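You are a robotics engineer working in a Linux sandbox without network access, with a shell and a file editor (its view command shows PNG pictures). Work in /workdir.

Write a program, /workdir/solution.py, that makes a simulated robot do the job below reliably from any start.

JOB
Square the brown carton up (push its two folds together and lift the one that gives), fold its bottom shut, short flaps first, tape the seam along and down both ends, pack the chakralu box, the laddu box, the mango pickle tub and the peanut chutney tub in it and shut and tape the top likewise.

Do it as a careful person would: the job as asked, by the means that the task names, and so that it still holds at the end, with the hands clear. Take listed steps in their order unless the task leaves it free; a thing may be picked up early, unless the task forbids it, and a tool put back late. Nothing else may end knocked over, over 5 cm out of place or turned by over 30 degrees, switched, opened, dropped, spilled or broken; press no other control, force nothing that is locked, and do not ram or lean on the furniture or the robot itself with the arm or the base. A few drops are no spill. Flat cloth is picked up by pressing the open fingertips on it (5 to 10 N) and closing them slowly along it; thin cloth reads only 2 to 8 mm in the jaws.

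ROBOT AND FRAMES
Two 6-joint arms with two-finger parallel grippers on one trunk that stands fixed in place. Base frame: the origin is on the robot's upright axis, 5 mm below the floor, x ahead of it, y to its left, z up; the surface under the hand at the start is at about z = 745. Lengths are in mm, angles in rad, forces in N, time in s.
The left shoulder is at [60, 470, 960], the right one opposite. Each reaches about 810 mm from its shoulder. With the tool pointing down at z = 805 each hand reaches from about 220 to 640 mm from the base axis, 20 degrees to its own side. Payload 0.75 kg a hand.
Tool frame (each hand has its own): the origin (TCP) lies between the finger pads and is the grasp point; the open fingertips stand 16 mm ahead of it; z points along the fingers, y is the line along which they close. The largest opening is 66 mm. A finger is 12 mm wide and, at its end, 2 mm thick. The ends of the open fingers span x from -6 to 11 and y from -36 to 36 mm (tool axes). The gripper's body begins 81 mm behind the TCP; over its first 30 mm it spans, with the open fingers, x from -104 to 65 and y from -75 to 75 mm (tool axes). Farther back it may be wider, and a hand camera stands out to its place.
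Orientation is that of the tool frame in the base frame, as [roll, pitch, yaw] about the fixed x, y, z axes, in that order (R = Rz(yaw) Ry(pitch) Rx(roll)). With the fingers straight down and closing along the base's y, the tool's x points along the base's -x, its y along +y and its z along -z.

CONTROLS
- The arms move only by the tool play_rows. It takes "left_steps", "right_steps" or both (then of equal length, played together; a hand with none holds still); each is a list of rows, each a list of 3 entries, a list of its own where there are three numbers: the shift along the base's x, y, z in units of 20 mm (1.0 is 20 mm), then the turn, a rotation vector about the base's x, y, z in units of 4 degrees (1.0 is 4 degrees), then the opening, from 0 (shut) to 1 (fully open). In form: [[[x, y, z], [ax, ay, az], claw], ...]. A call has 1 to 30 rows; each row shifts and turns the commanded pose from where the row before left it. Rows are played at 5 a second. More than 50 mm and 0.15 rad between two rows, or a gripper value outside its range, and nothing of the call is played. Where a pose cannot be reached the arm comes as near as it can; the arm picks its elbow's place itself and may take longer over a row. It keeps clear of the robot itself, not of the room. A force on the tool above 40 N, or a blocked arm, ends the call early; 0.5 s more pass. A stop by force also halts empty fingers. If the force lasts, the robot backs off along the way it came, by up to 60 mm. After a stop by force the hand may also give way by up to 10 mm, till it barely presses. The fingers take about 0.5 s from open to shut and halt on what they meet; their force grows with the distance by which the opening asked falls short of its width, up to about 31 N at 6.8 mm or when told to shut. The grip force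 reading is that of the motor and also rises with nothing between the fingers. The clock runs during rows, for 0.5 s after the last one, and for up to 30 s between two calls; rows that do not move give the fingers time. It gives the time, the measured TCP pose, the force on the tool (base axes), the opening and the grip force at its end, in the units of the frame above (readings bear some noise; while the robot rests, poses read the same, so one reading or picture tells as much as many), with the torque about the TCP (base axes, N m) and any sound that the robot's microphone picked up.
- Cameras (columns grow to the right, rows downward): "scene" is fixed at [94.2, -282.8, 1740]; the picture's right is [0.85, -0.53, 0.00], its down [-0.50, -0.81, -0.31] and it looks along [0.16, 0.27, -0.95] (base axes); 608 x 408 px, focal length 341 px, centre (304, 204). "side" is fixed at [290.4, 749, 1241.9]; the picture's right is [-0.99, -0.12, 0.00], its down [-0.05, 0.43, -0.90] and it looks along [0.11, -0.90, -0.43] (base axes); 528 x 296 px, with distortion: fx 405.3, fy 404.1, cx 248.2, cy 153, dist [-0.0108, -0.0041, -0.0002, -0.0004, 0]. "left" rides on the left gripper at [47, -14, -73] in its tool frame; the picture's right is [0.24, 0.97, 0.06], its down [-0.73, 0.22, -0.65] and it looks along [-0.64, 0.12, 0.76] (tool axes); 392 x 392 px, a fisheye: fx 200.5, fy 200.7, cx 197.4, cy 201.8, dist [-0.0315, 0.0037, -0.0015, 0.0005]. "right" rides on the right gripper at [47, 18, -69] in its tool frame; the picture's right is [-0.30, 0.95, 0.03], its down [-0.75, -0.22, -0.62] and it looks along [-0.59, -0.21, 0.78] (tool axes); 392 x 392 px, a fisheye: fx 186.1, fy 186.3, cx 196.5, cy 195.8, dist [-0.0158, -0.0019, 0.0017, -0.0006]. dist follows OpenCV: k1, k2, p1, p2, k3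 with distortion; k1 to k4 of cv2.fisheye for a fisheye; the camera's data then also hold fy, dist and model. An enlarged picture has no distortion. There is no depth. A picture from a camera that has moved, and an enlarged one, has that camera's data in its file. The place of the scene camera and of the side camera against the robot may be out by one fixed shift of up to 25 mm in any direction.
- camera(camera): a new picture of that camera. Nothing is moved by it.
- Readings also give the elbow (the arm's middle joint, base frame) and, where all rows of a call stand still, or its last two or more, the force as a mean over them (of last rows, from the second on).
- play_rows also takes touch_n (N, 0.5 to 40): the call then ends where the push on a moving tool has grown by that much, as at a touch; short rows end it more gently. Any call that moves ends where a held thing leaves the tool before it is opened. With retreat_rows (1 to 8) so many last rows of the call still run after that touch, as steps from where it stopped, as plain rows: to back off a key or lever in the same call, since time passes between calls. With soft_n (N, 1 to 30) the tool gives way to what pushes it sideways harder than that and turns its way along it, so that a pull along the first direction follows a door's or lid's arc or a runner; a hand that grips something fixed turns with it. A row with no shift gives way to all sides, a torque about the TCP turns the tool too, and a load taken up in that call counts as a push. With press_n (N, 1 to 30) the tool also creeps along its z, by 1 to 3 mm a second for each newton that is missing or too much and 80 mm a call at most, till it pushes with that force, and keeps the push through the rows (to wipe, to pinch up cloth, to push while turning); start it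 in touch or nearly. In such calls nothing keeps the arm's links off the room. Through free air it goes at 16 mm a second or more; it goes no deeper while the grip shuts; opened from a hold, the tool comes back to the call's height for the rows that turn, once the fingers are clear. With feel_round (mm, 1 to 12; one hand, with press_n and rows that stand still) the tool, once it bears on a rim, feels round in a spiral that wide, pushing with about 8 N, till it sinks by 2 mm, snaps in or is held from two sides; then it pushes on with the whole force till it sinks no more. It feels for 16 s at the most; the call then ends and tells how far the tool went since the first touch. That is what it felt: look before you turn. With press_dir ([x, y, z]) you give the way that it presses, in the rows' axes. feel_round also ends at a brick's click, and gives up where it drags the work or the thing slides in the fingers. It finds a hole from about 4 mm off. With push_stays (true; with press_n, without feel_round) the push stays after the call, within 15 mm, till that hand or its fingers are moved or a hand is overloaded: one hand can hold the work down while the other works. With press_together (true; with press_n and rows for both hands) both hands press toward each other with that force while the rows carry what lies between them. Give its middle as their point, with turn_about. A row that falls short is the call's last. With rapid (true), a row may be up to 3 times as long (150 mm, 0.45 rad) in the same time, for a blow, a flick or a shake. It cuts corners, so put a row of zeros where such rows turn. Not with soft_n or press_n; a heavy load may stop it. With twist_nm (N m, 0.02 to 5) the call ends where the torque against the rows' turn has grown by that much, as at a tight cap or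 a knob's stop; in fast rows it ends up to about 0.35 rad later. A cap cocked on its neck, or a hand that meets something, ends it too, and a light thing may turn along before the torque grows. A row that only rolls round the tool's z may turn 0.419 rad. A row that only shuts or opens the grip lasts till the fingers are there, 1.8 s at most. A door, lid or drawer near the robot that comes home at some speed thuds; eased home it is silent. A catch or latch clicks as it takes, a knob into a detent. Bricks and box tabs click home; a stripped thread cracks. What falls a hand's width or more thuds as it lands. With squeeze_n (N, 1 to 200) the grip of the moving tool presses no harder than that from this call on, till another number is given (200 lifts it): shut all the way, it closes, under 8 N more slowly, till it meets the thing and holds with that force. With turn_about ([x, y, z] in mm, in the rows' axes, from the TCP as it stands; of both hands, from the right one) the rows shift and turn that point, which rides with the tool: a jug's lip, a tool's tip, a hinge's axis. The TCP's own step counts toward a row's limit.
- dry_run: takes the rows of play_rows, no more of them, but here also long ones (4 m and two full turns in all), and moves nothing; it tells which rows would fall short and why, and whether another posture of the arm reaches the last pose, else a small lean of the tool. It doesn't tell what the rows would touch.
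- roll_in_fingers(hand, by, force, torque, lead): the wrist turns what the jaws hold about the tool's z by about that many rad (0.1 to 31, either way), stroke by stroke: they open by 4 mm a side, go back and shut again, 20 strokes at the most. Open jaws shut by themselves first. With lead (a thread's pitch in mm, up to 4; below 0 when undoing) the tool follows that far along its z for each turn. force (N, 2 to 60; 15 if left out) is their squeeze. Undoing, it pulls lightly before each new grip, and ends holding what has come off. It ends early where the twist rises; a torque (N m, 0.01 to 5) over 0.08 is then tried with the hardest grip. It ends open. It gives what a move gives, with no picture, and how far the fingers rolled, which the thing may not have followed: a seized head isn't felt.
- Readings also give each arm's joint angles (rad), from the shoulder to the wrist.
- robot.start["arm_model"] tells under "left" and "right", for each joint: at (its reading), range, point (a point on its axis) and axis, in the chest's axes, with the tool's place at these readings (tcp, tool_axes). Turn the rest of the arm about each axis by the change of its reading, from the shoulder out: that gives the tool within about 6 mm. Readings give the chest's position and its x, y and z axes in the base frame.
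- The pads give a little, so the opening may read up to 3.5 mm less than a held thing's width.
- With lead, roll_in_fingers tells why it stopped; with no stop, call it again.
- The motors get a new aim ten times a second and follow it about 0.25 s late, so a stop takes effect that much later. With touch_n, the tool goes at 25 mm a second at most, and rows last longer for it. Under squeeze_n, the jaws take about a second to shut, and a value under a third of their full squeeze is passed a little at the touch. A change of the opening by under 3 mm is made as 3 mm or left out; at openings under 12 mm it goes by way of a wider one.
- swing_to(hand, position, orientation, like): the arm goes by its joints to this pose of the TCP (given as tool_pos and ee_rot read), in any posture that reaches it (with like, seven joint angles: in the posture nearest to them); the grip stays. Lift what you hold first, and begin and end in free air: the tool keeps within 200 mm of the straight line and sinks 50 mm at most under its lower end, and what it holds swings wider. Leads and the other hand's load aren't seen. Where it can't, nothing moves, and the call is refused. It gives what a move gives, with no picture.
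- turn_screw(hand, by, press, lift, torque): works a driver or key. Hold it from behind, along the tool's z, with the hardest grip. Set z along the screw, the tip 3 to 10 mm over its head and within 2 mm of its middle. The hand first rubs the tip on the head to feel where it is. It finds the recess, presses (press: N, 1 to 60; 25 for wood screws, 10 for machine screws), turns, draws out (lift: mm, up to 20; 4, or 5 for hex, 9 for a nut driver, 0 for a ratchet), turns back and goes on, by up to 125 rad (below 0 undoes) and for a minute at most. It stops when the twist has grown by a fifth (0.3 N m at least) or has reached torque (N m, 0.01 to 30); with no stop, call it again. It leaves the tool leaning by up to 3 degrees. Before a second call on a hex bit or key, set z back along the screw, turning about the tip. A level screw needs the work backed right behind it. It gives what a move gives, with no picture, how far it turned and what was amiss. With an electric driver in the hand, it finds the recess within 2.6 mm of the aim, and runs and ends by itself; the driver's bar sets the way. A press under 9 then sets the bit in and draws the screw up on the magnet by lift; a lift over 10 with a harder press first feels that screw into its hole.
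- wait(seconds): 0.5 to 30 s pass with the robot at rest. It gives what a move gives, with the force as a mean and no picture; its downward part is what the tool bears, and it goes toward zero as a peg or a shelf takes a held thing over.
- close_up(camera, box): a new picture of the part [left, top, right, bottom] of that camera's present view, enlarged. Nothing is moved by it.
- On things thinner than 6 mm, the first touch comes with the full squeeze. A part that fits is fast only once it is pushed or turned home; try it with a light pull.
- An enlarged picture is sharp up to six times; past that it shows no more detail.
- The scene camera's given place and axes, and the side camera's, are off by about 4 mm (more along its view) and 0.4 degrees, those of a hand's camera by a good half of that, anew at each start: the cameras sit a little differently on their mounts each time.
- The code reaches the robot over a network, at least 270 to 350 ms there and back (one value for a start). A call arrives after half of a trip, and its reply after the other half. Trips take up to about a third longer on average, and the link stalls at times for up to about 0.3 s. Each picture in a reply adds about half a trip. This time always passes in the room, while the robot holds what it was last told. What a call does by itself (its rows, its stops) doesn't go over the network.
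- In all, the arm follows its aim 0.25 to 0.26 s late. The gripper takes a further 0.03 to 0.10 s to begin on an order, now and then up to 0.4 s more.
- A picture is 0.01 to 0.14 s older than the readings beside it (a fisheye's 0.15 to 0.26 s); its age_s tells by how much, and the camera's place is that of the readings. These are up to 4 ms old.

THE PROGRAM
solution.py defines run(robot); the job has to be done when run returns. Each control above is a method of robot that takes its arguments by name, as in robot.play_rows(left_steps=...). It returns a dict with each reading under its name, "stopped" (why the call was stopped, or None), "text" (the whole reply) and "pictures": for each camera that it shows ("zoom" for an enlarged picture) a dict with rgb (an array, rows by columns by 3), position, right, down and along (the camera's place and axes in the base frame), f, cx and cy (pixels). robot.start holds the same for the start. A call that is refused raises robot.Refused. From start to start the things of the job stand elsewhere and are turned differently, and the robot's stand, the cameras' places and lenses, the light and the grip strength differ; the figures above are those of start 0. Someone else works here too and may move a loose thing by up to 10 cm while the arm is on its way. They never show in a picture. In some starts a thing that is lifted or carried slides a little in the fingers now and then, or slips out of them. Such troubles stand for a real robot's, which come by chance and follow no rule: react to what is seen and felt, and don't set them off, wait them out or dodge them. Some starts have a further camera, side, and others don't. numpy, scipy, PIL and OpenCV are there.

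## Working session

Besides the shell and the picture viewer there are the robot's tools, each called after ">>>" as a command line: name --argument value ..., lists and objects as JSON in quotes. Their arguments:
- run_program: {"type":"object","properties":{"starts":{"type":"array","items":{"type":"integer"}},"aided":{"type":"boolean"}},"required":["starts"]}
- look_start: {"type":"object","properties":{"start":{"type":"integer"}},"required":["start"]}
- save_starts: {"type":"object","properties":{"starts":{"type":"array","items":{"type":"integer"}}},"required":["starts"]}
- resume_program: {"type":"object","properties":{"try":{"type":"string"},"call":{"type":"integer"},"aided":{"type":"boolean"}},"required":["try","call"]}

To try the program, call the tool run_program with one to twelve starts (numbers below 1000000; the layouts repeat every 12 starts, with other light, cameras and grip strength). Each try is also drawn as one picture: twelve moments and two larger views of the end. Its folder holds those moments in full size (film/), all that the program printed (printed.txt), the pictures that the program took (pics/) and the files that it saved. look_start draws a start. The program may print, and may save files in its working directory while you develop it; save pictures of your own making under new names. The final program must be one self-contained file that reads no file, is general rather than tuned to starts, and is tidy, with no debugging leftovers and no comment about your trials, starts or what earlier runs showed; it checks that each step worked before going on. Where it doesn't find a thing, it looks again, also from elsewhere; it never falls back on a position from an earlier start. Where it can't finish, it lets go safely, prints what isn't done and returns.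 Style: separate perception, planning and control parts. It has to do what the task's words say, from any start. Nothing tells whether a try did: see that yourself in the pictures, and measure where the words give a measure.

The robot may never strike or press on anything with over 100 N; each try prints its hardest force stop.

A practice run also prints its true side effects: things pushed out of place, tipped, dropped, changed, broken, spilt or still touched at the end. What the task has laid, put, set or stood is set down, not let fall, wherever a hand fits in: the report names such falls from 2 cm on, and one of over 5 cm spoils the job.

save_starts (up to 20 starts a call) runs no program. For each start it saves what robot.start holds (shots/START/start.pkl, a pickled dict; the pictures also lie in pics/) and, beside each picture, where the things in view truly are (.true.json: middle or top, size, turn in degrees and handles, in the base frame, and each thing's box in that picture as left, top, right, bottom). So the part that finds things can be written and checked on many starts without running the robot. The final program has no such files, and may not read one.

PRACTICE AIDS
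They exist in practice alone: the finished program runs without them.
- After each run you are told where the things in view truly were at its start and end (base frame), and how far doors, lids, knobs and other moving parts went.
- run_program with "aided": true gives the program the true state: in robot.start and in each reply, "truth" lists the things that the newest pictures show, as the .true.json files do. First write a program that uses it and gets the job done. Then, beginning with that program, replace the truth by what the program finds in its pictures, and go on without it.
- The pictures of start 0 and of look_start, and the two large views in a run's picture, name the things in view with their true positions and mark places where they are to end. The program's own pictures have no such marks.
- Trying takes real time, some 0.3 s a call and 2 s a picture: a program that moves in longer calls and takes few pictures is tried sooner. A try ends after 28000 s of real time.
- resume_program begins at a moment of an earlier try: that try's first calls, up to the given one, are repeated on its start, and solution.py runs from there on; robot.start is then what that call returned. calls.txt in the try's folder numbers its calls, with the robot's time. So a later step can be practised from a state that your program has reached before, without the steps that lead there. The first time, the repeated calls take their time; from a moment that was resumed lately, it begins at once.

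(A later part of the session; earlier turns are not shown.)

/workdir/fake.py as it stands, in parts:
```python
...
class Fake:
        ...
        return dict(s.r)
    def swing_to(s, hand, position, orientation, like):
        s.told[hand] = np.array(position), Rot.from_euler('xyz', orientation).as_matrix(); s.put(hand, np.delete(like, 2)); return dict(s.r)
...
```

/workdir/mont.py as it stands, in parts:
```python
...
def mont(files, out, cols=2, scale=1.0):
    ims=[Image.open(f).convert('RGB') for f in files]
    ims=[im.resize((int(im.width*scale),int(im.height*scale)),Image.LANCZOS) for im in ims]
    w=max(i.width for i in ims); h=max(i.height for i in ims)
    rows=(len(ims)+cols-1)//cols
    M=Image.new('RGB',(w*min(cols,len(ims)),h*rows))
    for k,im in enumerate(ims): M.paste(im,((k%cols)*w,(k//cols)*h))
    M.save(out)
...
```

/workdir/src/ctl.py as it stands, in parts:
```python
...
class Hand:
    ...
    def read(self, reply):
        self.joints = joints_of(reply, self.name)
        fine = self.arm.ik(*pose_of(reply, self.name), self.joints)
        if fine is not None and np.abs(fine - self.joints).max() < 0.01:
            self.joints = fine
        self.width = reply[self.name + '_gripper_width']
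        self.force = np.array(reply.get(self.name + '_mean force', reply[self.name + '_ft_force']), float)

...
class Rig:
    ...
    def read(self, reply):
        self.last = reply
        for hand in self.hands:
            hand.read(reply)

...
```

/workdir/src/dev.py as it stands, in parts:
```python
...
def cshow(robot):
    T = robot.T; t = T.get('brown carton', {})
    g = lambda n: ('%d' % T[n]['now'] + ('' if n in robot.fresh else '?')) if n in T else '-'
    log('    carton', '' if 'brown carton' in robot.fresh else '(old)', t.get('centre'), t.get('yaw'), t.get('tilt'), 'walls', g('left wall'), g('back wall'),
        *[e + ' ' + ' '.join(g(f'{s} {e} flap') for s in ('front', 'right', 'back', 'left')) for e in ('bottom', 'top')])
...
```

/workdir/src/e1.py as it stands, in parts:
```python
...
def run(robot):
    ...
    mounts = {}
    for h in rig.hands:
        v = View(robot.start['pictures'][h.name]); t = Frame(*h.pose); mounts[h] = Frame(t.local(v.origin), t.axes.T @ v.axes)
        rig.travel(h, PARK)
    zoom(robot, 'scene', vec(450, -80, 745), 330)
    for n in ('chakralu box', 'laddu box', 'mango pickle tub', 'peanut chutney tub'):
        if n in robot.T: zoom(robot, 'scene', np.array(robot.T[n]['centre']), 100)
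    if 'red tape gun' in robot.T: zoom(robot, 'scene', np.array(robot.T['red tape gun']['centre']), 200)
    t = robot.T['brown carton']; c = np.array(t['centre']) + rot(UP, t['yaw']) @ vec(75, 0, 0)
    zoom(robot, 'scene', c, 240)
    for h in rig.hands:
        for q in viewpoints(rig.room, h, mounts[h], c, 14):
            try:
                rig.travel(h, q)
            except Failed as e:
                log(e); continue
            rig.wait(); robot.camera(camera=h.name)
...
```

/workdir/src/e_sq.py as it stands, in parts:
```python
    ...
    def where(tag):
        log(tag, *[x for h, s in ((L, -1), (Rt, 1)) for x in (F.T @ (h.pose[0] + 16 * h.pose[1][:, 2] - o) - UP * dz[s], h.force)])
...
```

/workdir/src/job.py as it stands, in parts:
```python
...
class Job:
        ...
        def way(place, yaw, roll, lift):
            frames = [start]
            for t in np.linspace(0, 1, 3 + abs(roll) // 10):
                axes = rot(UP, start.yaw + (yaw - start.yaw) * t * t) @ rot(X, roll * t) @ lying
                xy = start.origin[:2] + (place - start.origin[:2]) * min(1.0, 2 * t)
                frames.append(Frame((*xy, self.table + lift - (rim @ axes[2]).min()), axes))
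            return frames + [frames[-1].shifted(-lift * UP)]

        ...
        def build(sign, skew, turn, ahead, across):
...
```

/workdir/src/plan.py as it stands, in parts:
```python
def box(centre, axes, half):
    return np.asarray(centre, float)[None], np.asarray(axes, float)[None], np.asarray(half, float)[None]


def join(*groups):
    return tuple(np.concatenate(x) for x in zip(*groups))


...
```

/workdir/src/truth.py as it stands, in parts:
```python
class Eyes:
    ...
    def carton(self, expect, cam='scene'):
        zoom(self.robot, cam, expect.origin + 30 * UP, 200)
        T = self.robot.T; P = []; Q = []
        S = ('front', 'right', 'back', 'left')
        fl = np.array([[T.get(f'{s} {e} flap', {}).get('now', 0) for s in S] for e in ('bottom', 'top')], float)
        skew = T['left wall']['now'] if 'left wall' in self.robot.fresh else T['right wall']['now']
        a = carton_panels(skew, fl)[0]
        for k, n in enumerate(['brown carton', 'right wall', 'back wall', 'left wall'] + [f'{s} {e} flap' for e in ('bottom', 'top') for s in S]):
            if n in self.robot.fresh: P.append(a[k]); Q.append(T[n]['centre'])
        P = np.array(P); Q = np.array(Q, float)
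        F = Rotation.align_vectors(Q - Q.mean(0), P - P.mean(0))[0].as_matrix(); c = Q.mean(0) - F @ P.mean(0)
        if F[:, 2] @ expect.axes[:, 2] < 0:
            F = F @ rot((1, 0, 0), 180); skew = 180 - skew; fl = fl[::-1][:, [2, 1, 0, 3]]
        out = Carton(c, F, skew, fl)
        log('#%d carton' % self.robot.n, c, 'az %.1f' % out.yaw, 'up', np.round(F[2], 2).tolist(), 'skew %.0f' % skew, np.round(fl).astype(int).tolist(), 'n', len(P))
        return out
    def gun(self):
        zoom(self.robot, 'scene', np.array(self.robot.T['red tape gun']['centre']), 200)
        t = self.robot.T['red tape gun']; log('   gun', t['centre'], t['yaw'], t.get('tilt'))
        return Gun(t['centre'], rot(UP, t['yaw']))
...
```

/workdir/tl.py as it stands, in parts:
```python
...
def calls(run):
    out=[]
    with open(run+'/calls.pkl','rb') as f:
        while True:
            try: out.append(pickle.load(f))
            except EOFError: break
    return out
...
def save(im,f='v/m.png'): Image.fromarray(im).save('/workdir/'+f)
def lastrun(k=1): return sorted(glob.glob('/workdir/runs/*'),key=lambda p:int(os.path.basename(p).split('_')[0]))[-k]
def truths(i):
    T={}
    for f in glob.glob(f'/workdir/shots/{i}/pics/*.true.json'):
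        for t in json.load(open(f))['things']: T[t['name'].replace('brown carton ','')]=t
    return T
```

View /workdir/v/m.png

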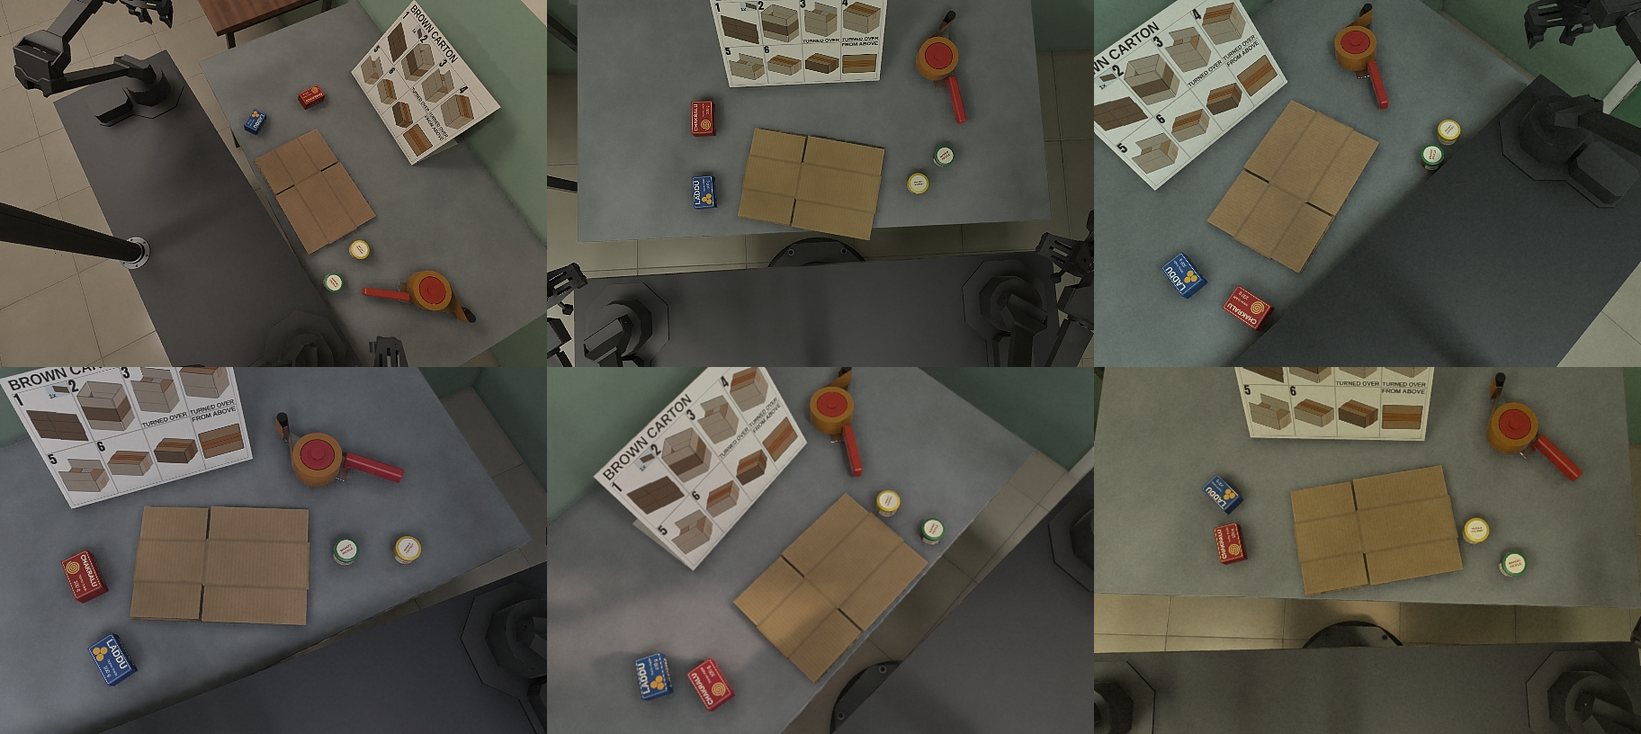

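```bash
cd /workdir && python3 - < /tmp/c.py; python3 - <<'E'
from tl import *
ims=[]
for i in (6,):
    T=truths(i); fs=sorted(glob.glob(f'runs/073_start{i}/pics/*_zoom.png'))
    from mont import mont
    mont(fs[1:2]+fs[3:6],'v/m.png',2,1)
E
```

```text
0 [97. 90. 82.] |  29 0.36 1.2 |   8 0.74 1.2 | 224 0.52 1.0 | 133 0.24 0.8 |  40 0.30 1.2 |  46 0.39 1.8 |  22 0.74 1.2 |   7 0.73 1.3 [[429.0, -516.0, 774.0, -39.0], [812.0, 0.0, 878.0, -97.0]]
1 [92.  91.5 80. ] |  35 0.40 1.2 |   2 0.67 1.2 | 218 0.48 1.1 | 209 0.11 0.9 |  42 0.15 1.1 |  48 0.33 1.3 | - | - [[773.0, -5.0, 869.0, -91.0]]
2 [87. 84. 76.] |  27 0.28 1.3 |   8 0.54 1.4 | 202 0.11 1.2 |  98 0.01 0.8 |  44 0.25 1.3 |  38 0.27 1.6 |  18 0.57 1.3 | 356 0.60 1.4 [[419.0, -451.0, 770.0, 74.0], [766.0, -100.0, 874.0, -97.0]]
3 [86. 81. 77.] |  37 0.36 1.2 |   7 0.51 1.4 | 222 0.31 1.2 | 126 0.23 0.9 |  53 0.39 1.6 |  53 0.17 2.1 |  33 0.68 1.2 |   9 0.75 1.2 [[537.0, -444.0, 765.0, 44.0], [722.0, -110.0, 869.0, -89.0]]
4 [92. 99. 86.] |  26 0.38 1.3 |   1 0.65 1.4 | 223 0.58 1.2 | 132 0.26 0.7 |  37 0.37 1.3 |  39 0.33 1.7 |  22 0.69 1.2 |   2 0.70 1.3 [[726.0, 27.0, 871.0, -88.0], [542.0, -364.0, 767.0, -30.0]]
5 [78. 72. 67.] |  28 0.36 1.4 |  16 0.51 1.7 | 233 0.48 1.3 | 166 0.11 1.0 |  44 0.50 1.9 |  41 0.25 2.4 | - | - [[787.0, 36.0, 871.0, -79.0]]
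6 [93. 90. 85.] |  30 0.29 1.2 | 358 0.62 1.2 | 221 0.57 1.2 | 218 0.13 1.0 | 216 0.13 1.0 |   8 0.19 1.0 |   4 0.51 1.2 | 353 0.62 1.3 [[550.0, -310.0, 773.0, 48.0], [744.0, 56.0, 877.0, -94.0]]
7 [84. 83. 83.] |  31 0.40 1.4 |   3 0.62 1.6 | 218 0.37 1.4 |  84 0.18 1.2 |  47 0.54 1.6 |  38 0.21 2.0 |  34 0.69 1.4 |   9 0.73 1.4 [[405.0, -450.0, 767.0, 35.0], [745.0, -44.0, 871.0, -84.0]]
8 [101.  97.  91.] |  35 0.38 1.1 |   0 0.41 1.4 | 228 0.38 1.0 | 162 0.11 0.9 |  49 0.47 1.4 |  57 0.09 1.8 | - | - []
9 [79. 82. 84.] |  30 0.41 1.6 |   5 0.69 1.7 | 227 0.27 1.6 | 126 0.06 1.0 | 336 0.05 1.0 |  42 0.45 2.3 |  20 0.65 1.5 |   5 0.70 1.5 [[560.0, -366.0, 764.0, -45.0], [732.0, -4.0, 867.0, -89.0]]
10 [107.   98.   77.5] |  40 0.36 1.1 |  12 0.62 1.2 | 222 0.26 1.1 | 166 0.13 1.0 |  59 0.12 1.0 |  53 0.34 1.7 | - | - []
11 [95. 87. 64.] |  20 0.25 1.2 | 358 0.64 1.3 | 224 0.62 1.2 | 204 0.22 0.8 |  65 0.14 1.0 |  27 0.10 1.7 |  28 0.58 1.2 | 352 0.64 1.1 [[482.0, -432.0, 771.0, -3.0], [776.0, 136.0, 874.0, -88.0]]
```

View /workdir/v/m.png

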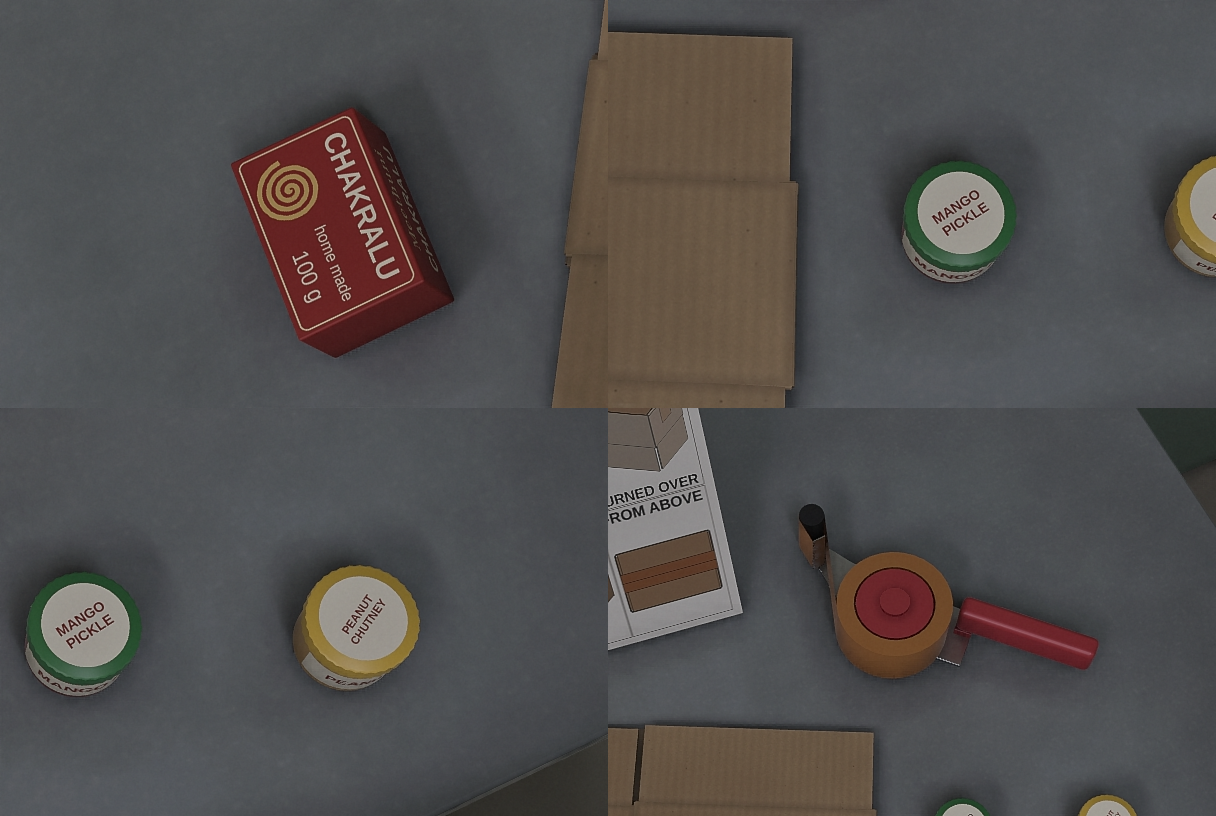

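```bash
cd /workdir && mkdir -p s && cat > s/a_geo.py <<'E'
"""Squares up a carton, shuts and tapes its bottom, packs four goods in it, and shuts and tapes its top.

The parts, in order: geometry, models, perception, planning, control, and the job that ties them together.
Lengths are in mm and forces in N. Angles are in degrees, but for those of the joints.
"""
import collections
import copy
import itertools
import math

import cv2
import numpy as np
from scipy.optimize import least_squares
from scipy.spatial.transform import Rotation


class Failed(Exception):
    """A step could not be done as planned."""


# ====================================================================== geometry

X, Y, UP = np.eye(3)


def vec(*values):
    return np.array(values, float)


def unit(v):
    v = np.asarray(v, float)
    return v / np.maximum(np.linalg.norm(v, axis=-1, keepdims=True), 1e-12)


def sin(angle):
    return math.sin(math.radians(angle))


def cos(angle):
    return math.cos(math.radians(angle))


def wrap(angle, period=360):
    return (angle + period / 2) % period - period / 2


def from_rotvec(w):
    return cv2.Rodrigues(np.asarray(w, float))[0]


def rotvec(axes):
    return Rotation.from_matrix(axes).as_rotvec()


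def rot(axis, angle):
    return from_rotvec(unit(axis) * math.radians(angle))


def tool_axes(pointing, closing):
    z = unit(pointing)
    y = unit(np.asarray(closing, float) - z * np.dot(z, closing))
    return np.column_stack([np.cross(y, z), y, z])


class Frame:
    """A place with three axes."""

    def __init__(self, origin, axes):
        self.origin, self.axes = np.asarray(origin, float), np.asarray(axes, float)

    @property
    def yaw(self):
        return math.degrees(math.atan2(self.axes[1, 0], self.axes[0, 0]))

    def point(self, local):
        return self.origin + np.asarray(local, float) @ self.axes.T

    def local(self, point):
        return (point - self.origin) @ self.axes

    def but(self, **changes):
        """A copy that differs in these attributes."""
        other = copy.copy(self)
        other.__dict__.update(changes)
        return other

    def moved(self, shift, turn=0.0):
        return self.but(origin=self.origin + shift, axes=rot(UP, turn) @ self.axes)

    def outer(self, frame):
        """A frame that is given in this one, told from outside."""
        return frame.but(origin=self.point(frame.origin), axes=self.axes @ frame.axes)

    def inner(self, frame):
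        """An outside frame, told in this one."""
        return frame.but(origin=self.local(frame.origin), axes=self.axes.T @ frame.axes)


class Boxes:
    """A solid made of boxes, each given by its centre, axes and half sizes."""

    def __init__(self, boxes):
        self.centres, self.axes, self.halves = (np.array(column, float) for column in zip(*boxes))

    def __iter__(self):
        return zip(self.centres, self.axes, self.halves)

    def placed(self, frame):
        return Boxes(zip(frame.point(self.centres), frame.axes @ self.axes, self.halves))

    def lowest(self):
        return (self.centres[:, 2] - (np.abs(self.axes[:, 2]) * self.halves).sum(1)).min()

    def turned_in(self, vectors):
        """The vectors in the axes of each box."""
        return (vectors @ self.axes.transpose(1, 0, 2).reshape(3, -1)).reshape(vectors.shape[:-1] + self.halves.shape)

    def distance(self, points):
        """Signed distance from each point to the solid."""
        d = np.abs(self.turned_in(points) - np.einsum('bi,bij->bj', self.centres, self.axes)) - self.halves
        return (np.linalg.norm(np.maximum(d, 0), axis=-1) + np.minimum(d.max(-1), 0)).min(-1)

    def hit(self, origin, rays):
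        """The multiple of each ray at which it first meets the solid; infinite where it misses."""
        start = np.einsum('bi,bij->bj', origin - self.centres, self.axes)
        rays = self.turned_in(rays) + 1e-12
        a, b = (-self.halves - start) / rays, (self.halves - start) / rays
        near, far = np.minimum(a, b).max(-1), np.maximum(a, b).min(-1)
        return np.where((near <= far) & (far > 0), near, np.inf).min(-1)

    def marks(self, step):
        """Marks along all edges: rows of the box's number, the edge's axis and the place in half sizes."""
        marks = []
        for number, half in enumerate(self.halves):
            for axis in range(3):
                count = int(2 * half[axis] / step + 0.25)
                marks += [(number, axis, *corner[:axis], (2 * k + 1) / count - 1, *corner[axis:])
                          for k in range(count) for corner in itertools.product((-1, 1), repeat=2)]
        return np.array(marks)

    def at(self, marks):
        """The places of the marks."""
        number = marks[:, 0].astype(int)
        return self.centres[number] + np.einsum('nij,nj->ni', self.axes[number], marks[:, 2:] * self.halves[number])


def block(centre, half, yaw=0.0):
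    return [(centre, rot(UP, yaw), half)]


def cylinder(centre, radius, half_height, count=8):
    """An upright cylinder as boxes that cross at its axis."""
    half = radius * 0.993, radius * math.tan(math.pi / 2 / count), half_height
    return [(centre, rot(UP, 180 * k / count), half) for k in range(count)]
E
cat > s/b_models.py <<'E'
# ======================================================================== models

LENGTH, WIDTH, CARD, FLAP, SLOT = 220.0, 150.0, 3.6, 76.0, 3.0
LONG_HINGE, SHORT_HINGE = 50.5, 46.5
END, SIDE = LENGTH / 2 + CARD, WIDTH / 2 + CARD
NEAR, RIGHT, FAR, LEFT = range(4)
OPENING = 66.0


class Thing(Frame):
    """Something on the table. Its shape is the part that has its colour; its grain is the size of that part's details."""
    colour, grain = None, 5.0

    def shape(self):
        raise NotImplementedError

    def solid(self):
        return self.shape()

    def rested(self, table):
        return self.moved(UP * (table - self.solid().lowest()))


class Carton(Thing):
    """Four walls with a flap at each end of each. Its x runs along the long walls, its z towards flaps[0].
    The skew is the angle between the walls; a flap's angle is 0 in line with its wall and 90 when shut."""
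    colour, grain = 'brown', 6.0

    def __init__(self, origin, axes, skew):
        super().__init__(origin, axes)
        self.skew, self.flaps = skew, np.zeros((2, 4))

    def shape(self):
        a, b = LENGTH * X, WIDTH * vec(cos(self.skew), sin(self.skew), 0)
        walls, flaps = [], ([], [])
        for k, (middle, edge) in enumerate(((-b, a), (a, b), (b, -a), (-a, -b))):
            size, hinge = (WIDTH, SHORT_HINGE) if k % 2 else (LENGTH, LONG_HINGE)
            along = edge / size
            out = vec(along[1], -along[0], 0)
            middle = (middle + out * CARD) / 2
            walls.append((middle, np.array([along, UP, out]).T, (size / 2, hinge, CARD / 2)))
            for end, up in enumerate((UP, -UP)):
                s, c = sin(self.flaps[end, k]), cos(self.flaps[end, k])
                axes = np.array([along, up * c - out * s, up * s + out * c]).T
                flaps[end].append((middle + hinge * up + axes[:, 1] * FLAP / 2, axes, (size / 2 - SLOT, FLAP / 2, CARD / 2)))
        return Boxes(flaps[0] + walls + flaps[1]).placed(self)

    def flipped(self):
        """The same carton, told from its other end."""
        return self.but(axes=self.axes @ rot(X, 180), skew=180 - self.skew, flaps=self.flaps[::-1][:, [FAR, RIGHT, NEAR, LEFT]])

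    def folded(self, which, angles):
        flaps = self.flaps.copy()
        flaps[0, which] = angles
        return self.but(flaps=flaps)


class Good(Thing):
    """A box, whose x runs along its length, or a tub, which is known by its coloured lid."""

    def __init__(self, colour, size):
        super().__init__(np.zeros(3), np.eye(3))
        self.colour, self.size, self.is_tub = colour, vec(*size), size[0] == size[1]
        self.grain = 3.0 if self.is_tub else 4.0

    def shape(self):
        if self.is_tub:
            return Boxes(cylinder(UP * (self.size[2] / 2 - 5), self.size[0] / 2, 5)).placed(self)
        return self.solid()

    def solid(self):
        half = self.size / 2
        return Boxes(cylinder(np.zeros(3), half[0], half[2], 4) if self.is_tub else block(np.zeros(3), half)).placed(self)


GOODS = {'chakralu box': Good('red', (86, 55.5, 38.5)), 'laddu box': Good('blue', (81, 53, 36.5)),
         'mango pickle tub': Good('green', (54.5, 54.5, 39)), 'peanut chutney tub': Good('yellow', (54.5, 54.5, 39))}


class Gun(Thing):
    """The tape gun. Its x points to its nose, its z up as it lies."""
    colour = 'warm'
    GRIP, ROLLER, ROLL, MASS = vec(-56, -17.5, -8), vec(141.5, -50.5, 2), vec(37, 8.5, 0), vec(20, 0, -3)
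    ROLLER_RADIUS, WEIGHT = 12.0, 2.5
    HANDLE = block((-89, -17.5, 0), (64, 11, 15))

    def shape(self):
        return Boxes(self.HANDLE + cylinder(self.ROLL, 54, 24, 12)).placed(self)

    def solid(self):
        return Boxes(self.HANDLE + cylinder(self.ROLL, 54, 29, 4) + block((118, -36, 0), (42, 18, 29), -32)).placed(self)

    def balls(self):
        handle = [(x, -17.5, 0, 19) for x in (-140, -115, -90, -65, -40)]
        roll = [(*(self.ROLL + rot(UP, a) @ X * 28), 33) for a in range(0, 360, 60)]
        nose = [(x, y, z, r) for x, y, r in ((141.5, -50.5, 13), (122, -38, 16), (100, -26, 20)) for z in (-16, 0, 16)]
        balls = np.array(handle + roll + nose)
        return np.column_stack([self.point(balls[:, :3]), balls[:, 3]])

    def rested(self, table):
        rims = (self.ROLLER, self.ROLLER_RADIUS, 29), (self.ROLL, 54, 26)
        feet = [(x + r * cos(a), y + r * sin(a), -z) for (x, y, _), r, z in rims for a in range(0, 360, 20)]
        return self.moved(UP * (table - self.point(feet)[:, 2].min()))


class Leaflet(Thing):
    """The leaflet that leans behind the work. Its origin is the middle of its lower edge."""
    colour, grain = 'white', 7.0

    def shape(self):
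        axes = rot(X, 54)
        return Boxes([(axes @ vec(0, 163, 2), axes, (210, 163, 2))]).placed(self)


class Arm:
    """The kinematics of one arm."""
    UPPER, CRANK, FORE, HAND = 305.9, 0.1965, 300.0, 200.0
    LOW = vec(-3.054, -1.815, 0.035, -3.054, -1.832, -3.054)
    HIGH = vec(3.054, 1.221, 3.106, 3.054, 2.199, 3.054)

    def __init__(self, side):
        self.side = side
        self.shoulder = vec(60, 470 * side, 959.8)
        self.signs = vec(-side, 1, 1, -side, 1, -side)

    @staticmethod
    def turns(axis, angles):
        """Rotations about y (axis 1) or z (axis 2), as many as there are angles."""
        i, j = (axis + 1) % 3, (axis + 2) % 3
        turns = np.zeros(np.shape(angles) + (3, 3))
        turns[..., axis, axis] = 1
        turns[..., i, i] = turns[..., j, j] = np.cos(angles)
        turns[..., j, i] = np.sin(angles)
        turns[..., i, j] = -turns[..., j, i]
        return turns

    def links(self, q):
        """For one posture or many: the elbow's, wrist's and tool's places, and the axes after joints 1, 4 and 6."""
        a = (q * self.signs).T
        waist = self.turns(2, a[0])
        elbow = self.shoulder + (waist @ self.turns(1, a[1] + self.CRANK))[..., 2] * self.UPPER
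        fore = waist @ self.turns(1, a[1] + a[2]) @ self.turns(2, a[3])
        wrist = elbow + fore[..., 2] * self.FORE
        tool = fore @ self.turns(1, a[4]) @ self.turns(2, a[5])
        return elbow, wrist, wrist + tool[..., 2] * self.HAND, waist, fore, tool

    def tool(self, q):
        return Frame(*self.links(q)[2::3])

    def torques(self, q, point, force):
        """The torque (N m) about each joint of a force that acts at a point."""
        elbow, wrist, _, waist, fore, tool = self.links(q)
        pivots = np.array([self.shoulder, self.shoulder, elbow, wrist, wrist, wrist])
        axes = np.array([UP, waist[:, 1], waist[:, 1], fore[:, 2], fore[:, 1], tool[:, 2]])
        return (np.cross(point - pivots, force / 1000) * axes).sum(1) * self.signs

    def own_torques(self, q):
        """The torque (N m) of the arm's own weight about each joint."""
        elbow, wrist, _, _, _, tool = self.links(q)
        masses = (7.85, (self.shoulder + 2 * elbow) / 3, 2), (6.87, (elbow + wrist) / 2, 3), (8.83, wrist + tool @ vec(-12, 0, 90), 6)
        return sum(self.torques(q, centre, -UP * weight) * (np.arange(6) < joints) for weight, centre, joints in masses)

    def postures(self, tool):
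        """The joint angles that put the tool there, with the wrist bent either way."""
        w = tool.origin - tool.axes[:, 2] * self.HAND - self.shoulder
        c = (w @ w - self.UPPER ** 2 - self.FORE ** 2) / (2 * self.UPPER * self.FORE)
        if abs(c) > 1:
            return []
        bend = math.acos(c)
        lean = math.atan2(math.hypot(w[0], w[1]), w[2]) - math.atan2(self.FORE * math.sin(bend), self.UPPER + self.FORE * c)
        first = math.atan2(w[1], w[0]), lean - self.CRANK, bend + self.CRANK
        m = (self.turns(2, first[0]) @ self.turns(1, lean + bend)).T @ tool.axes
        tilt = math.acos(min(1.0, max(-1.0, m[2, 2])))
        return [vec(*first, math.atan2(s * m[1, 2], s * m[0, 2]), s * tilt, math.atan2(s * m[2, 1], -s * m[2, 0])) * self.signs for s in (1, -1)]

    def posture(self, tool, near):
        """Of the postures, the one that is next to the given one; None if the tool cannot get there."""
        return min((near + wrap(q - near, 2 * math.pi) for q in self.postures(tool)), key=lambda q: np.abs(q - near).sum(), default=None)

    def margin(self, q):
        return min((q - self.LOW).min(), (self.HIGH - q).min())

    def balls(self, q, width, cargo=()):
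        """The arm and what it carries as balls: postures x balls x (place, radius)."""
        fingers = ((12, 0, 5, 1.5, 3.5), (3, -3, 8, 3.5, 5), (-10, -6, 10, 6.5, 7), (-26, -9, 12, 10, 10.5), (-46, -14, 16, 14, 14.5), (-66, -14, 16, 14, 14.5))
        hand = [(x, side * (width / 2 + y), z, r) for z, *xs, y, r in fingers for x in xs for side in (-1, 1)]
        hand += [(x, y, -87, 16) for x in (-14, 14) for y in (-61, -37, -12, 12, 37, 61)]
        hand += [(x, y, z, 17) for x, z in ((-97, -112), (-76, -121)) for y in (-8, 8)]
        hand += [(50, -16 * self.side, -77, 16), (-48, 0, -125, 18), (0, 0, -120, 33), (0, 0, -155, 35), (0, 0, -195, 35)]
        hand = np.array(hand + list(cargo))
        elbow, wrist, place, _, _, axes = self.links(np.atleast_2d(q))
        arm = [wrist + (elbow - wrist) * t for t in np.linspace(0.12, 1, 7)] + [elbow + (self.shoulder - elbow) * t for t in (0.2, 0.4)]
        centres = np.concatenate([place[:, None] + hand[:, :3] @ axes.transpose(0, 2, 1), np.stack(arm, 1)], 1)
        return np.dstack([centres, np.tile(np.r_[hand[:, 3], [40.0] * len(arm)], (len(centres), 1))])
E
cat > s/c_vision.py <<'E'
# ==================================================================== perception

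class View(Frame):
    """A picture, with its camera's place and lens, and with what is known to stand in its way."""
    HUES = {'brown': (30, 26, 0.2), 'warm': (14, 30, 0.44), 'red': (2, 20, 0.35), 'blue': (222, 30, 0.25),
            'green': (135, 45, 0.25), 'yellow': (49, 14, 0.42)}

    def __init__(self, picture):
        left, _, right = np.linalg.svd(np.column_stack([picture['right'], picture['down'], picture['along']]))
        super().__init__(picture['position'], left @ right)
        self.rgb = np.float32(picture['rgb'])
        self.size = vec(*self.rgb.shape[1::-1])
        self.focal, self.centre = vec(picture['f'], picture.get('fy', picture['f'])), vec(picture['cx'], picture['cy'])
        self.fisheye = np.r_[picture['dist'][::-1], 1.0] if picture.get('model') == 'fisheye' else None
        self.balls, self.screens, self.maps = np.zeros((0, 4)), [], {}

    def project(self, points):
        d = self.local(points)
        if self.fisheye is None:
            return d[..., :2] / np.maximum(d[..., 2:], 1e-3) * self.focal + self.centre
        angle = np.arctan2(np.hypot(d[..., :1], d[..., 1:2]), d[..., 2:])
        return unit(d[..., :2]) * angle * np.polyval(self.fisheye, angle ** 2) * self.focal + self.centre

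    def on_level(self, pixel, height):
        """The point at that height which a pixel shows; not for a fisheye."""
        ray = self.axes @ np.r_[(pixel - self.centre) / self.focal, 1.0]
        return self.origin + ray * (height - self.origin[2]) / ray[2]

    @staticmethod
    def sample(image, pixels):
        pixels = np.float32(np.atleast_2d(pixels[..., 0]) - 0.5), np.float32(np.atleast_2d(pixels[..., 1]) - 0.5)
        return cv2.remap(image, *pixels, cv2.INTER_LINEAR, borderMode=cv2.BORDER_REPLICATE)

    def sees(self, points):
        """Which of the points lie in the picture with nothing before them."""
        pixels, rays = self.project(points), points - self.origin
        seen = ((pixels > 4) & (pixels < self.size - 4)).all(-1) & (unit(rays) @ self.axes[:, 2] > 0.55)
        centres = self.balls[:, :3] - self.origin
        along = np.clip(unit(rays) @ centres.T, 0, np.linalg.norm(rays, axis=-1, keepdims=True))
        off = (centres ** 2).sum(1) - along * (2 * unit(rays) @ centres.T - along)
        seen &= (off > (self.balls[:, 3] + 4) ** 2)[:, np.linalg.norm(centres, axis=1) > self.balls[:, 3] + 10].all(-1)
        for screen in self.screens:
            seen &= screen.hit(self.origin, rays) > 1
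        return seen

    def balance(self, points):
        """Scales the colours so that the table, which is the bluer part of what lies at these points, comes out as 1."""
        colours = self.sample(self.rgb, self.project(points[self.sees(points)]))[0] + 1
        warmth = colours[:, 0] / colours[:, 2]
        self.rgb = self.rgb / np.median(colours[warmth <= np.percentile(warmth, 40)], axis=0)
        return self

    def likeness(self, colour):
        """How surely each pixel has the colour, from 0 to 1."""
        if colour not in self.maps:
            hue, saturation, value = cv2.split(cv2.cvtColor(cv2.GaussianBlur(self.rgb, (0, 0), 0.8), cv2.COLOR_RGB2HSV))
            saturation = saturation * value / (value + 0.05)
            if colour == 'white':
                like = np.clip((value - 1.1) / 0.4, 0, 1) * np.clip((0.3 - saturation) / 0.1, 0, 1)
            else:
                middle, span, least = self.HUES[colour]
                like = np.clip((span - np.abs(wrap(hue - middle))) / 8 + 0.5, 0, 1) * np.clip((saturation - least) / 0.16 + 0.5, 0, 1)
            self.maps[colour] = cv2.morphologyEx(np.float32(like), cv2.MORPH_CLOSE, np.ones((4, 4)), anchor=(-1, -1)) if 0 else cv2.morphologyEx(np.float32(like), cv2.MORPH_CLOSE, np.ones((5, 5)))
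        return self.maps[colour]

    def outline(self, shape, marks):
        """Those of the marks that stand against the background, their places and the way out of the shape at each."""
        number, axis = marks[:, :2].astype(int).T
        points = shape.at(marks)
        out = unit(np.cross(points - self.origin, shape.axes[number, :, axis]))
        out *= np.sign(((points - shape.centres[number]) * out).sum(1))[:, None]
        for gap in (0.1, 3, 8):
            free = np.isinf(shape.hit(self.origin, points + out * gap - self.origin))
            marks, points, out = marks[free], points[free], out[free]
        return marks, points, out

    def edges(self, thing, marks, radius):
        """Seeks the thing's outline within so many pixels of where it should be."""
        shape = thing.shape()
        marks, points, out = self.outline(shape, marks)
        seen = self.sees(points)
        marks, points, out = marks[seen], points[seen], out[seen]
        pixels = self.project(points)
        if not seen.any():
            return Edges(marks, pixels, pixels, 0)
        along = unit(self.project(points + shape.axes[marks[:, 0].astype(int), :, marks[:, 1].astype(int)]) - pixels)
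        across = along[:, ::-1] * (-1, 1)
        across *= np.sign(((self.project(points + out) - pixels) * across).sum(1))[:, None]

        def profile(image, steps):
            line = pixels[:, None] + across[:, None] * steps[:, None]
            return sum(self.sample(image, line + k * along[:, None]) for k in (-1, 0, 1)) / 3

        steps = np.arange(-radius - 3.0, radius + 3.1)
        like = profile(self.likeness(thing.colour), steps)
        fall = sum(like[:, 3 - k:len(steps) - 3 - k] - like[:, 3 + k:len(steps) - 3 + k] for k in (1, 2, 3)) / 3
        pixels = pixels + across * steps[3 + fall.argmax(1), None]
        for _ in range(2):
            colours = profile(self.rgb, np.linspace(-3, 3, 13))
            tint = colours - colours.mean(-1, keepdims=True)
            tint -= tint[:, -2:].mean(1, keepdims=True)
            inside = tint[:, :2].mean(1, keepdims=True)
            share = np.clip((tint * inside).sum(-1) / ((inside ** 2).sum(-1) + 1e-6), 0, 1)
            pixels = pixels + across * np.clip((share.mean(1, keepdims=True) - 0.5) * 6.5, -1, 1)
        found = fall.max(1) > 0.35
        return Edges(marks[found], pixels[found], across[found], len(found))

    def misfit(self, shape, edges):
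        """How many pixels the shape's outline lies outside each edge that was found for it."""
        return ((self.project(shape.at(edges.marks)) - edges.pixels) * edges.across).sum(1)


Edges = collections.namedtuple('Edges', 'marks pixels across sought')


def search(view, guesses, reach):
    """Slides each of the guesses about the table. Gives the contrast along the outline of the best one, and that one."""
    best = -1.0, guesses[0]
    for guess in guesses:
        like, shape = view.likeness(guess.colour), guess.shape()
        _, points, out = view.outline(shape, shape.marks(2.5 * guess.grain))
        steps = np.arange(-(reach // guess.grain), reach // guess.grain + 1) * guess.grain
        shifts = np.array([(x, y, 0) for x in steps for y in steps if math.hypot(x, y) <= reach])
        inside, outside = (view.sample(like, view.project(shifts[:, None] + points + out * way * guess.grain)) for way in (-0.9, 0.9))
        contrast = (inside * (1 - outside)).mean(1)
        if contrast.max() > best[0]:
            best = contrast.max(), guess.moved(shifts[contrast.argmax()])
    return best


def fit(build, spread, radii=(10, 5, 3)):
    """Finds the numbers for which build gives a thing and views of it that agree; spread is how large each may well be.
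    Gives the numbers and, for each view, how many marks of the outline were found in their place and how many were sought."""
    spread, x = np.asarray(spread, float), np.zeros(len(spread))
    thing, views = build(x)
    marks = thing.shape().marks(thing.grain)
    for radius in radii:
        edges = [view.edges(thing, marks, radius) for view in views]

        def misfits(values):
            trial, seen_from = build(values * spread)
            shape = trial.shape()
            return [view.misfit(shape, found) for view, found in zip(seen_from, edges)]

        def residuals(values):
            misfit = np.concatenate(misfits(values)) * 5 / radius
            return np.r_[np.sign(misfit) * np.sqrt(np.log1p(misfit ** 2)), values]

        x = least_squares(residuals, x, method='lm', diff_step=None, ftol=1e-4, max_nfev=12 * (len(x) + 1)).x
        thing, views = build(x * spread)
    return x * spread, np.array([((np.abs(misfit) < 2).sum(), found.sought) for misfit, found in zip(misfits(x), edges)])
E
cat > nl.py <<'E'
# offline helpers on the new code base
import sys, json, pickle, glob, os, time
for _f in sorted(glob.glob('/workdir/s/[a-h]_*.py')): exec(compile(open(_f).read(), _f, 'exec'))
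from PIL import Image
np.set_printoptions(precision=1,suppress=True,linewidth=200)
def log(*a): pass
def pic(f):
    d=json.load(open(f[:-4]+'.json')); d['rgb']=np.array(Image.open(f).convert('RGB')); return d
def calls(run):
    out=[]
    with open(run+'/calls.pkl','rb') as f:
        while True:
            try: out.append(pickle.load(f))
            except EOFError: break
    return out
def truths(i):
    T={}
    for f in glob.glob(f'/workdir/shots/{i}/pics/*.true.json'):
        for t in json.load(open(f))['things']: T[t['name'].replace('brown carton ','')]=t
    for c in calls(f'/workdir/runs/073_start{i}'):
        for t in c[3].get('truth') or []: T[t['name'].replace('brown carton ','')]=t
    return T
PANELS=[f'{s} bottom flap' for s in('front','right','back','left')]+['brown carton','right wall','back wall','left wall']+[f'{s} top flap' for s in('front','right','back','left')]
def flat_truth(T):
    c=Carton((400,0,750),rot(UP,-90)@rot(X,90),2); k=[i for i,n in enumerate(PANELS) if n in T]; b=np.array([T[PANELS[i]]['centre'] for i in k])
    x=least_squares(lambda x:(c.moved(x[:3],x[3]).shape().centres[k]-b).ravel(),np.zeros(4)).x
    return c.moved(x[:3],x[3])
def draw(view,*things,gain=90):
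    im=np.clip(view.rgb*gain,0,255).astype(np.uint8).copy()
    for t in things:
        s=t.shape(); m=s.marks(t.grain/2); p=s.at(m); p=p[s.hit(view.origin,p-view.origin)>0.999]
        for u,ok in zip(view.project(p),view.sees(p)):
            if (u>=0).all() and (u<view.size).all(): im[int(u[1]),int(u[0])]=(0,255,255) if ok else (255,0,255)
    return im
def sheet(ims,cols=3,scale=1,f='v/m.png'):
    ims=[np.dstack([np.uint8(i*255)]*3) if i.ndim==2 else i for i in ims]
    w=max(i.shape[1] for i in ims); h=max(i.shape[0] for i in ims); M=np.zeros((h*-(-len(ims)//cols),w*cols,3),np.uint8)
    for k,i in enumerate(ims): M[k//cols*h:k//cols*h+i.shape[0],k%cols*w:k%cols*w+i.shape[1]]=i
    Image.fromarray(cv2.resize(M,None,fx=scale,fy=scale,interpolation=cv2.INTER_AREA)).save('/workdir/'+f)
def lastrun(k=1): return sorted(glob.glob('/workdir/runs/*'),key=os.path.getmtime)[-k]
E
sed -i 's/cv2.morphologyEx(np.float32(like), cv2.MORPH_CLOSE, np.ones((4, 4)), anchor=(-1, -1)) if 0 else //; s/ diff_step=None,//' s/c_vision.py
cat > t1.py <<'E'
from nl import *
GRID=np.array([(x,y,740.) for x in range(320,640,15) for y in range(-500,450,15)])
def seeds(view, thing, count=4):
    n,_,stats,cen=cv2.connectedComponentsWithStats(np.uint8(view.likeness(thing.colour)>0.5))
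    P=[view.on_level(cen[k]+0.5,thing.origin[2]) for k in 1+np.argsort(-stats[1:,4])]
    return [p for p in P if 190<p[0]<1000 and abs(p[1])<750][:count]
ims=[]
for i in range(12):
    T=truths(i); v=View(pic(sorted(glob.glob(f'runs/073_start{i}/pics/*_scene.png'))[1])).balance(GRID)
    t0=time.time(); out={}; line=[]
    for n,g,turns,reach in [('carton',Carton((0,0,0),rot(UP,-90)@rot(X,90),2),range(-45,46,3),30),('leaflet',Leaflet((0,0,0),rot(UP,-90)),range(-18,19,3),250),('gun',Gun((0,0,0),np.eye(3)),range(0,360,5),35)]+[(n,g,[0] if g.is_tub else range(0,180,10),20) for n,g in GOODS.items()]:
        g=g.rested(740)
        res=sorted([search(v,[g.moved(p-g.origin,a) for a in turns],reach) for p in seeds(v,g,1 if n=='leaflet' else 4)],key=lambda r:-r[0])
        if not res: line.append(n+' none'); continue
        out[n]=res[0][1]; line.append('%s %s'%(n[:4],np.round([r[0] for r in res[:2]],2).tolist()))
    print(i,'%.1fs'%(time.time()-t0),*[l.replace('0000000','')[:60] for l in line][:0],' '.join('%s'%l.split()[0]+' '+'/'.join('%.2f'%float(x) for x in eval(l[l.index('['):])) if '[' in l else l for l in line))
    ims.append(draw(v,*out.values()))
sheet(ims,3,1)
E
python3 t1.py
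```

```text
0 1.7s cart 0.67/0.19 leaf 0.45 gun 0.85/0.29 chak 0.69/0.42 ladd 0.42 mang 0.53 pean 0.57/0.11
1 1.6s cart 0.31/0.26 leaf 0.59 gun 0.85/0.32 chak 0.80/0.38 ladd 0.81 mang 0.71 pean 0.76/0.26
2 1.7s cart 0.81/0.18 leaf 0.44 gun 0.81/0.25 chak 0.72/0.48 ladd 0.35/0.25 mang 0.23/0.17 pean 0.66/0.21
3 1.6s cart 0.82/0.19 leaf 0.61 gun 0.71/0.25 chak 0.55/0.40 ladd 0.51 mang 0.05 pean 0.27/0.10
4 1.8s cart 0.89/0.16 leaf 0.44 gun 0.87/0.30 chak 0.82/0.43 ladd 0.91/0.39 mang 0.80 pean 0.79/0.18
5 1.6s cart 0.73/0.36 leaf 0.66 gun 0.81/0.30 chak 0.82/0.38 ladd 0.76 mang 0.78 pean 0.79/0.12
6 1.6s cart 0.92/0.17 leaf 0.51 gun 0.83/0.26 chak 0.73/0.46 ladd 0.69/0.36 mang 0.63 pean 0.83/0.17
7 1.7s cart 0.87/0.20 leaf 0.55 gun 0.83/0.30 chak 0.77/0.39 ladd 0.70/0.39 mang 0.41 pean 0.93/0.18
8 1.6s cart 0.94/0.17 leaf 0.61 gun 0.69/0.31 chak 0.90/0.39 ladd 0.52 mang 0.51 pean 0.86/0.09
9 1.6s cart 0.75/0.19 leaf 0.53 gun 0.91/0.32 chak 0.85/0.41 ladd 0.72 mang 0.60 pean 0.51/0.21
10 1.7s cart 0.70/0.13 leaf 0.52 gun 0.76/0.32 chak 0.71/0.44 ladd 0.41 mang 0.68/0.30 pean 0.79/0.25
11 1.6s cart 0.75/0.22 leaf 0.54 gun 0.82/0.25 chak 0.94/0.37 ladd 0.62 mang 0.54/0.40 pean 0.61/0.12
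```

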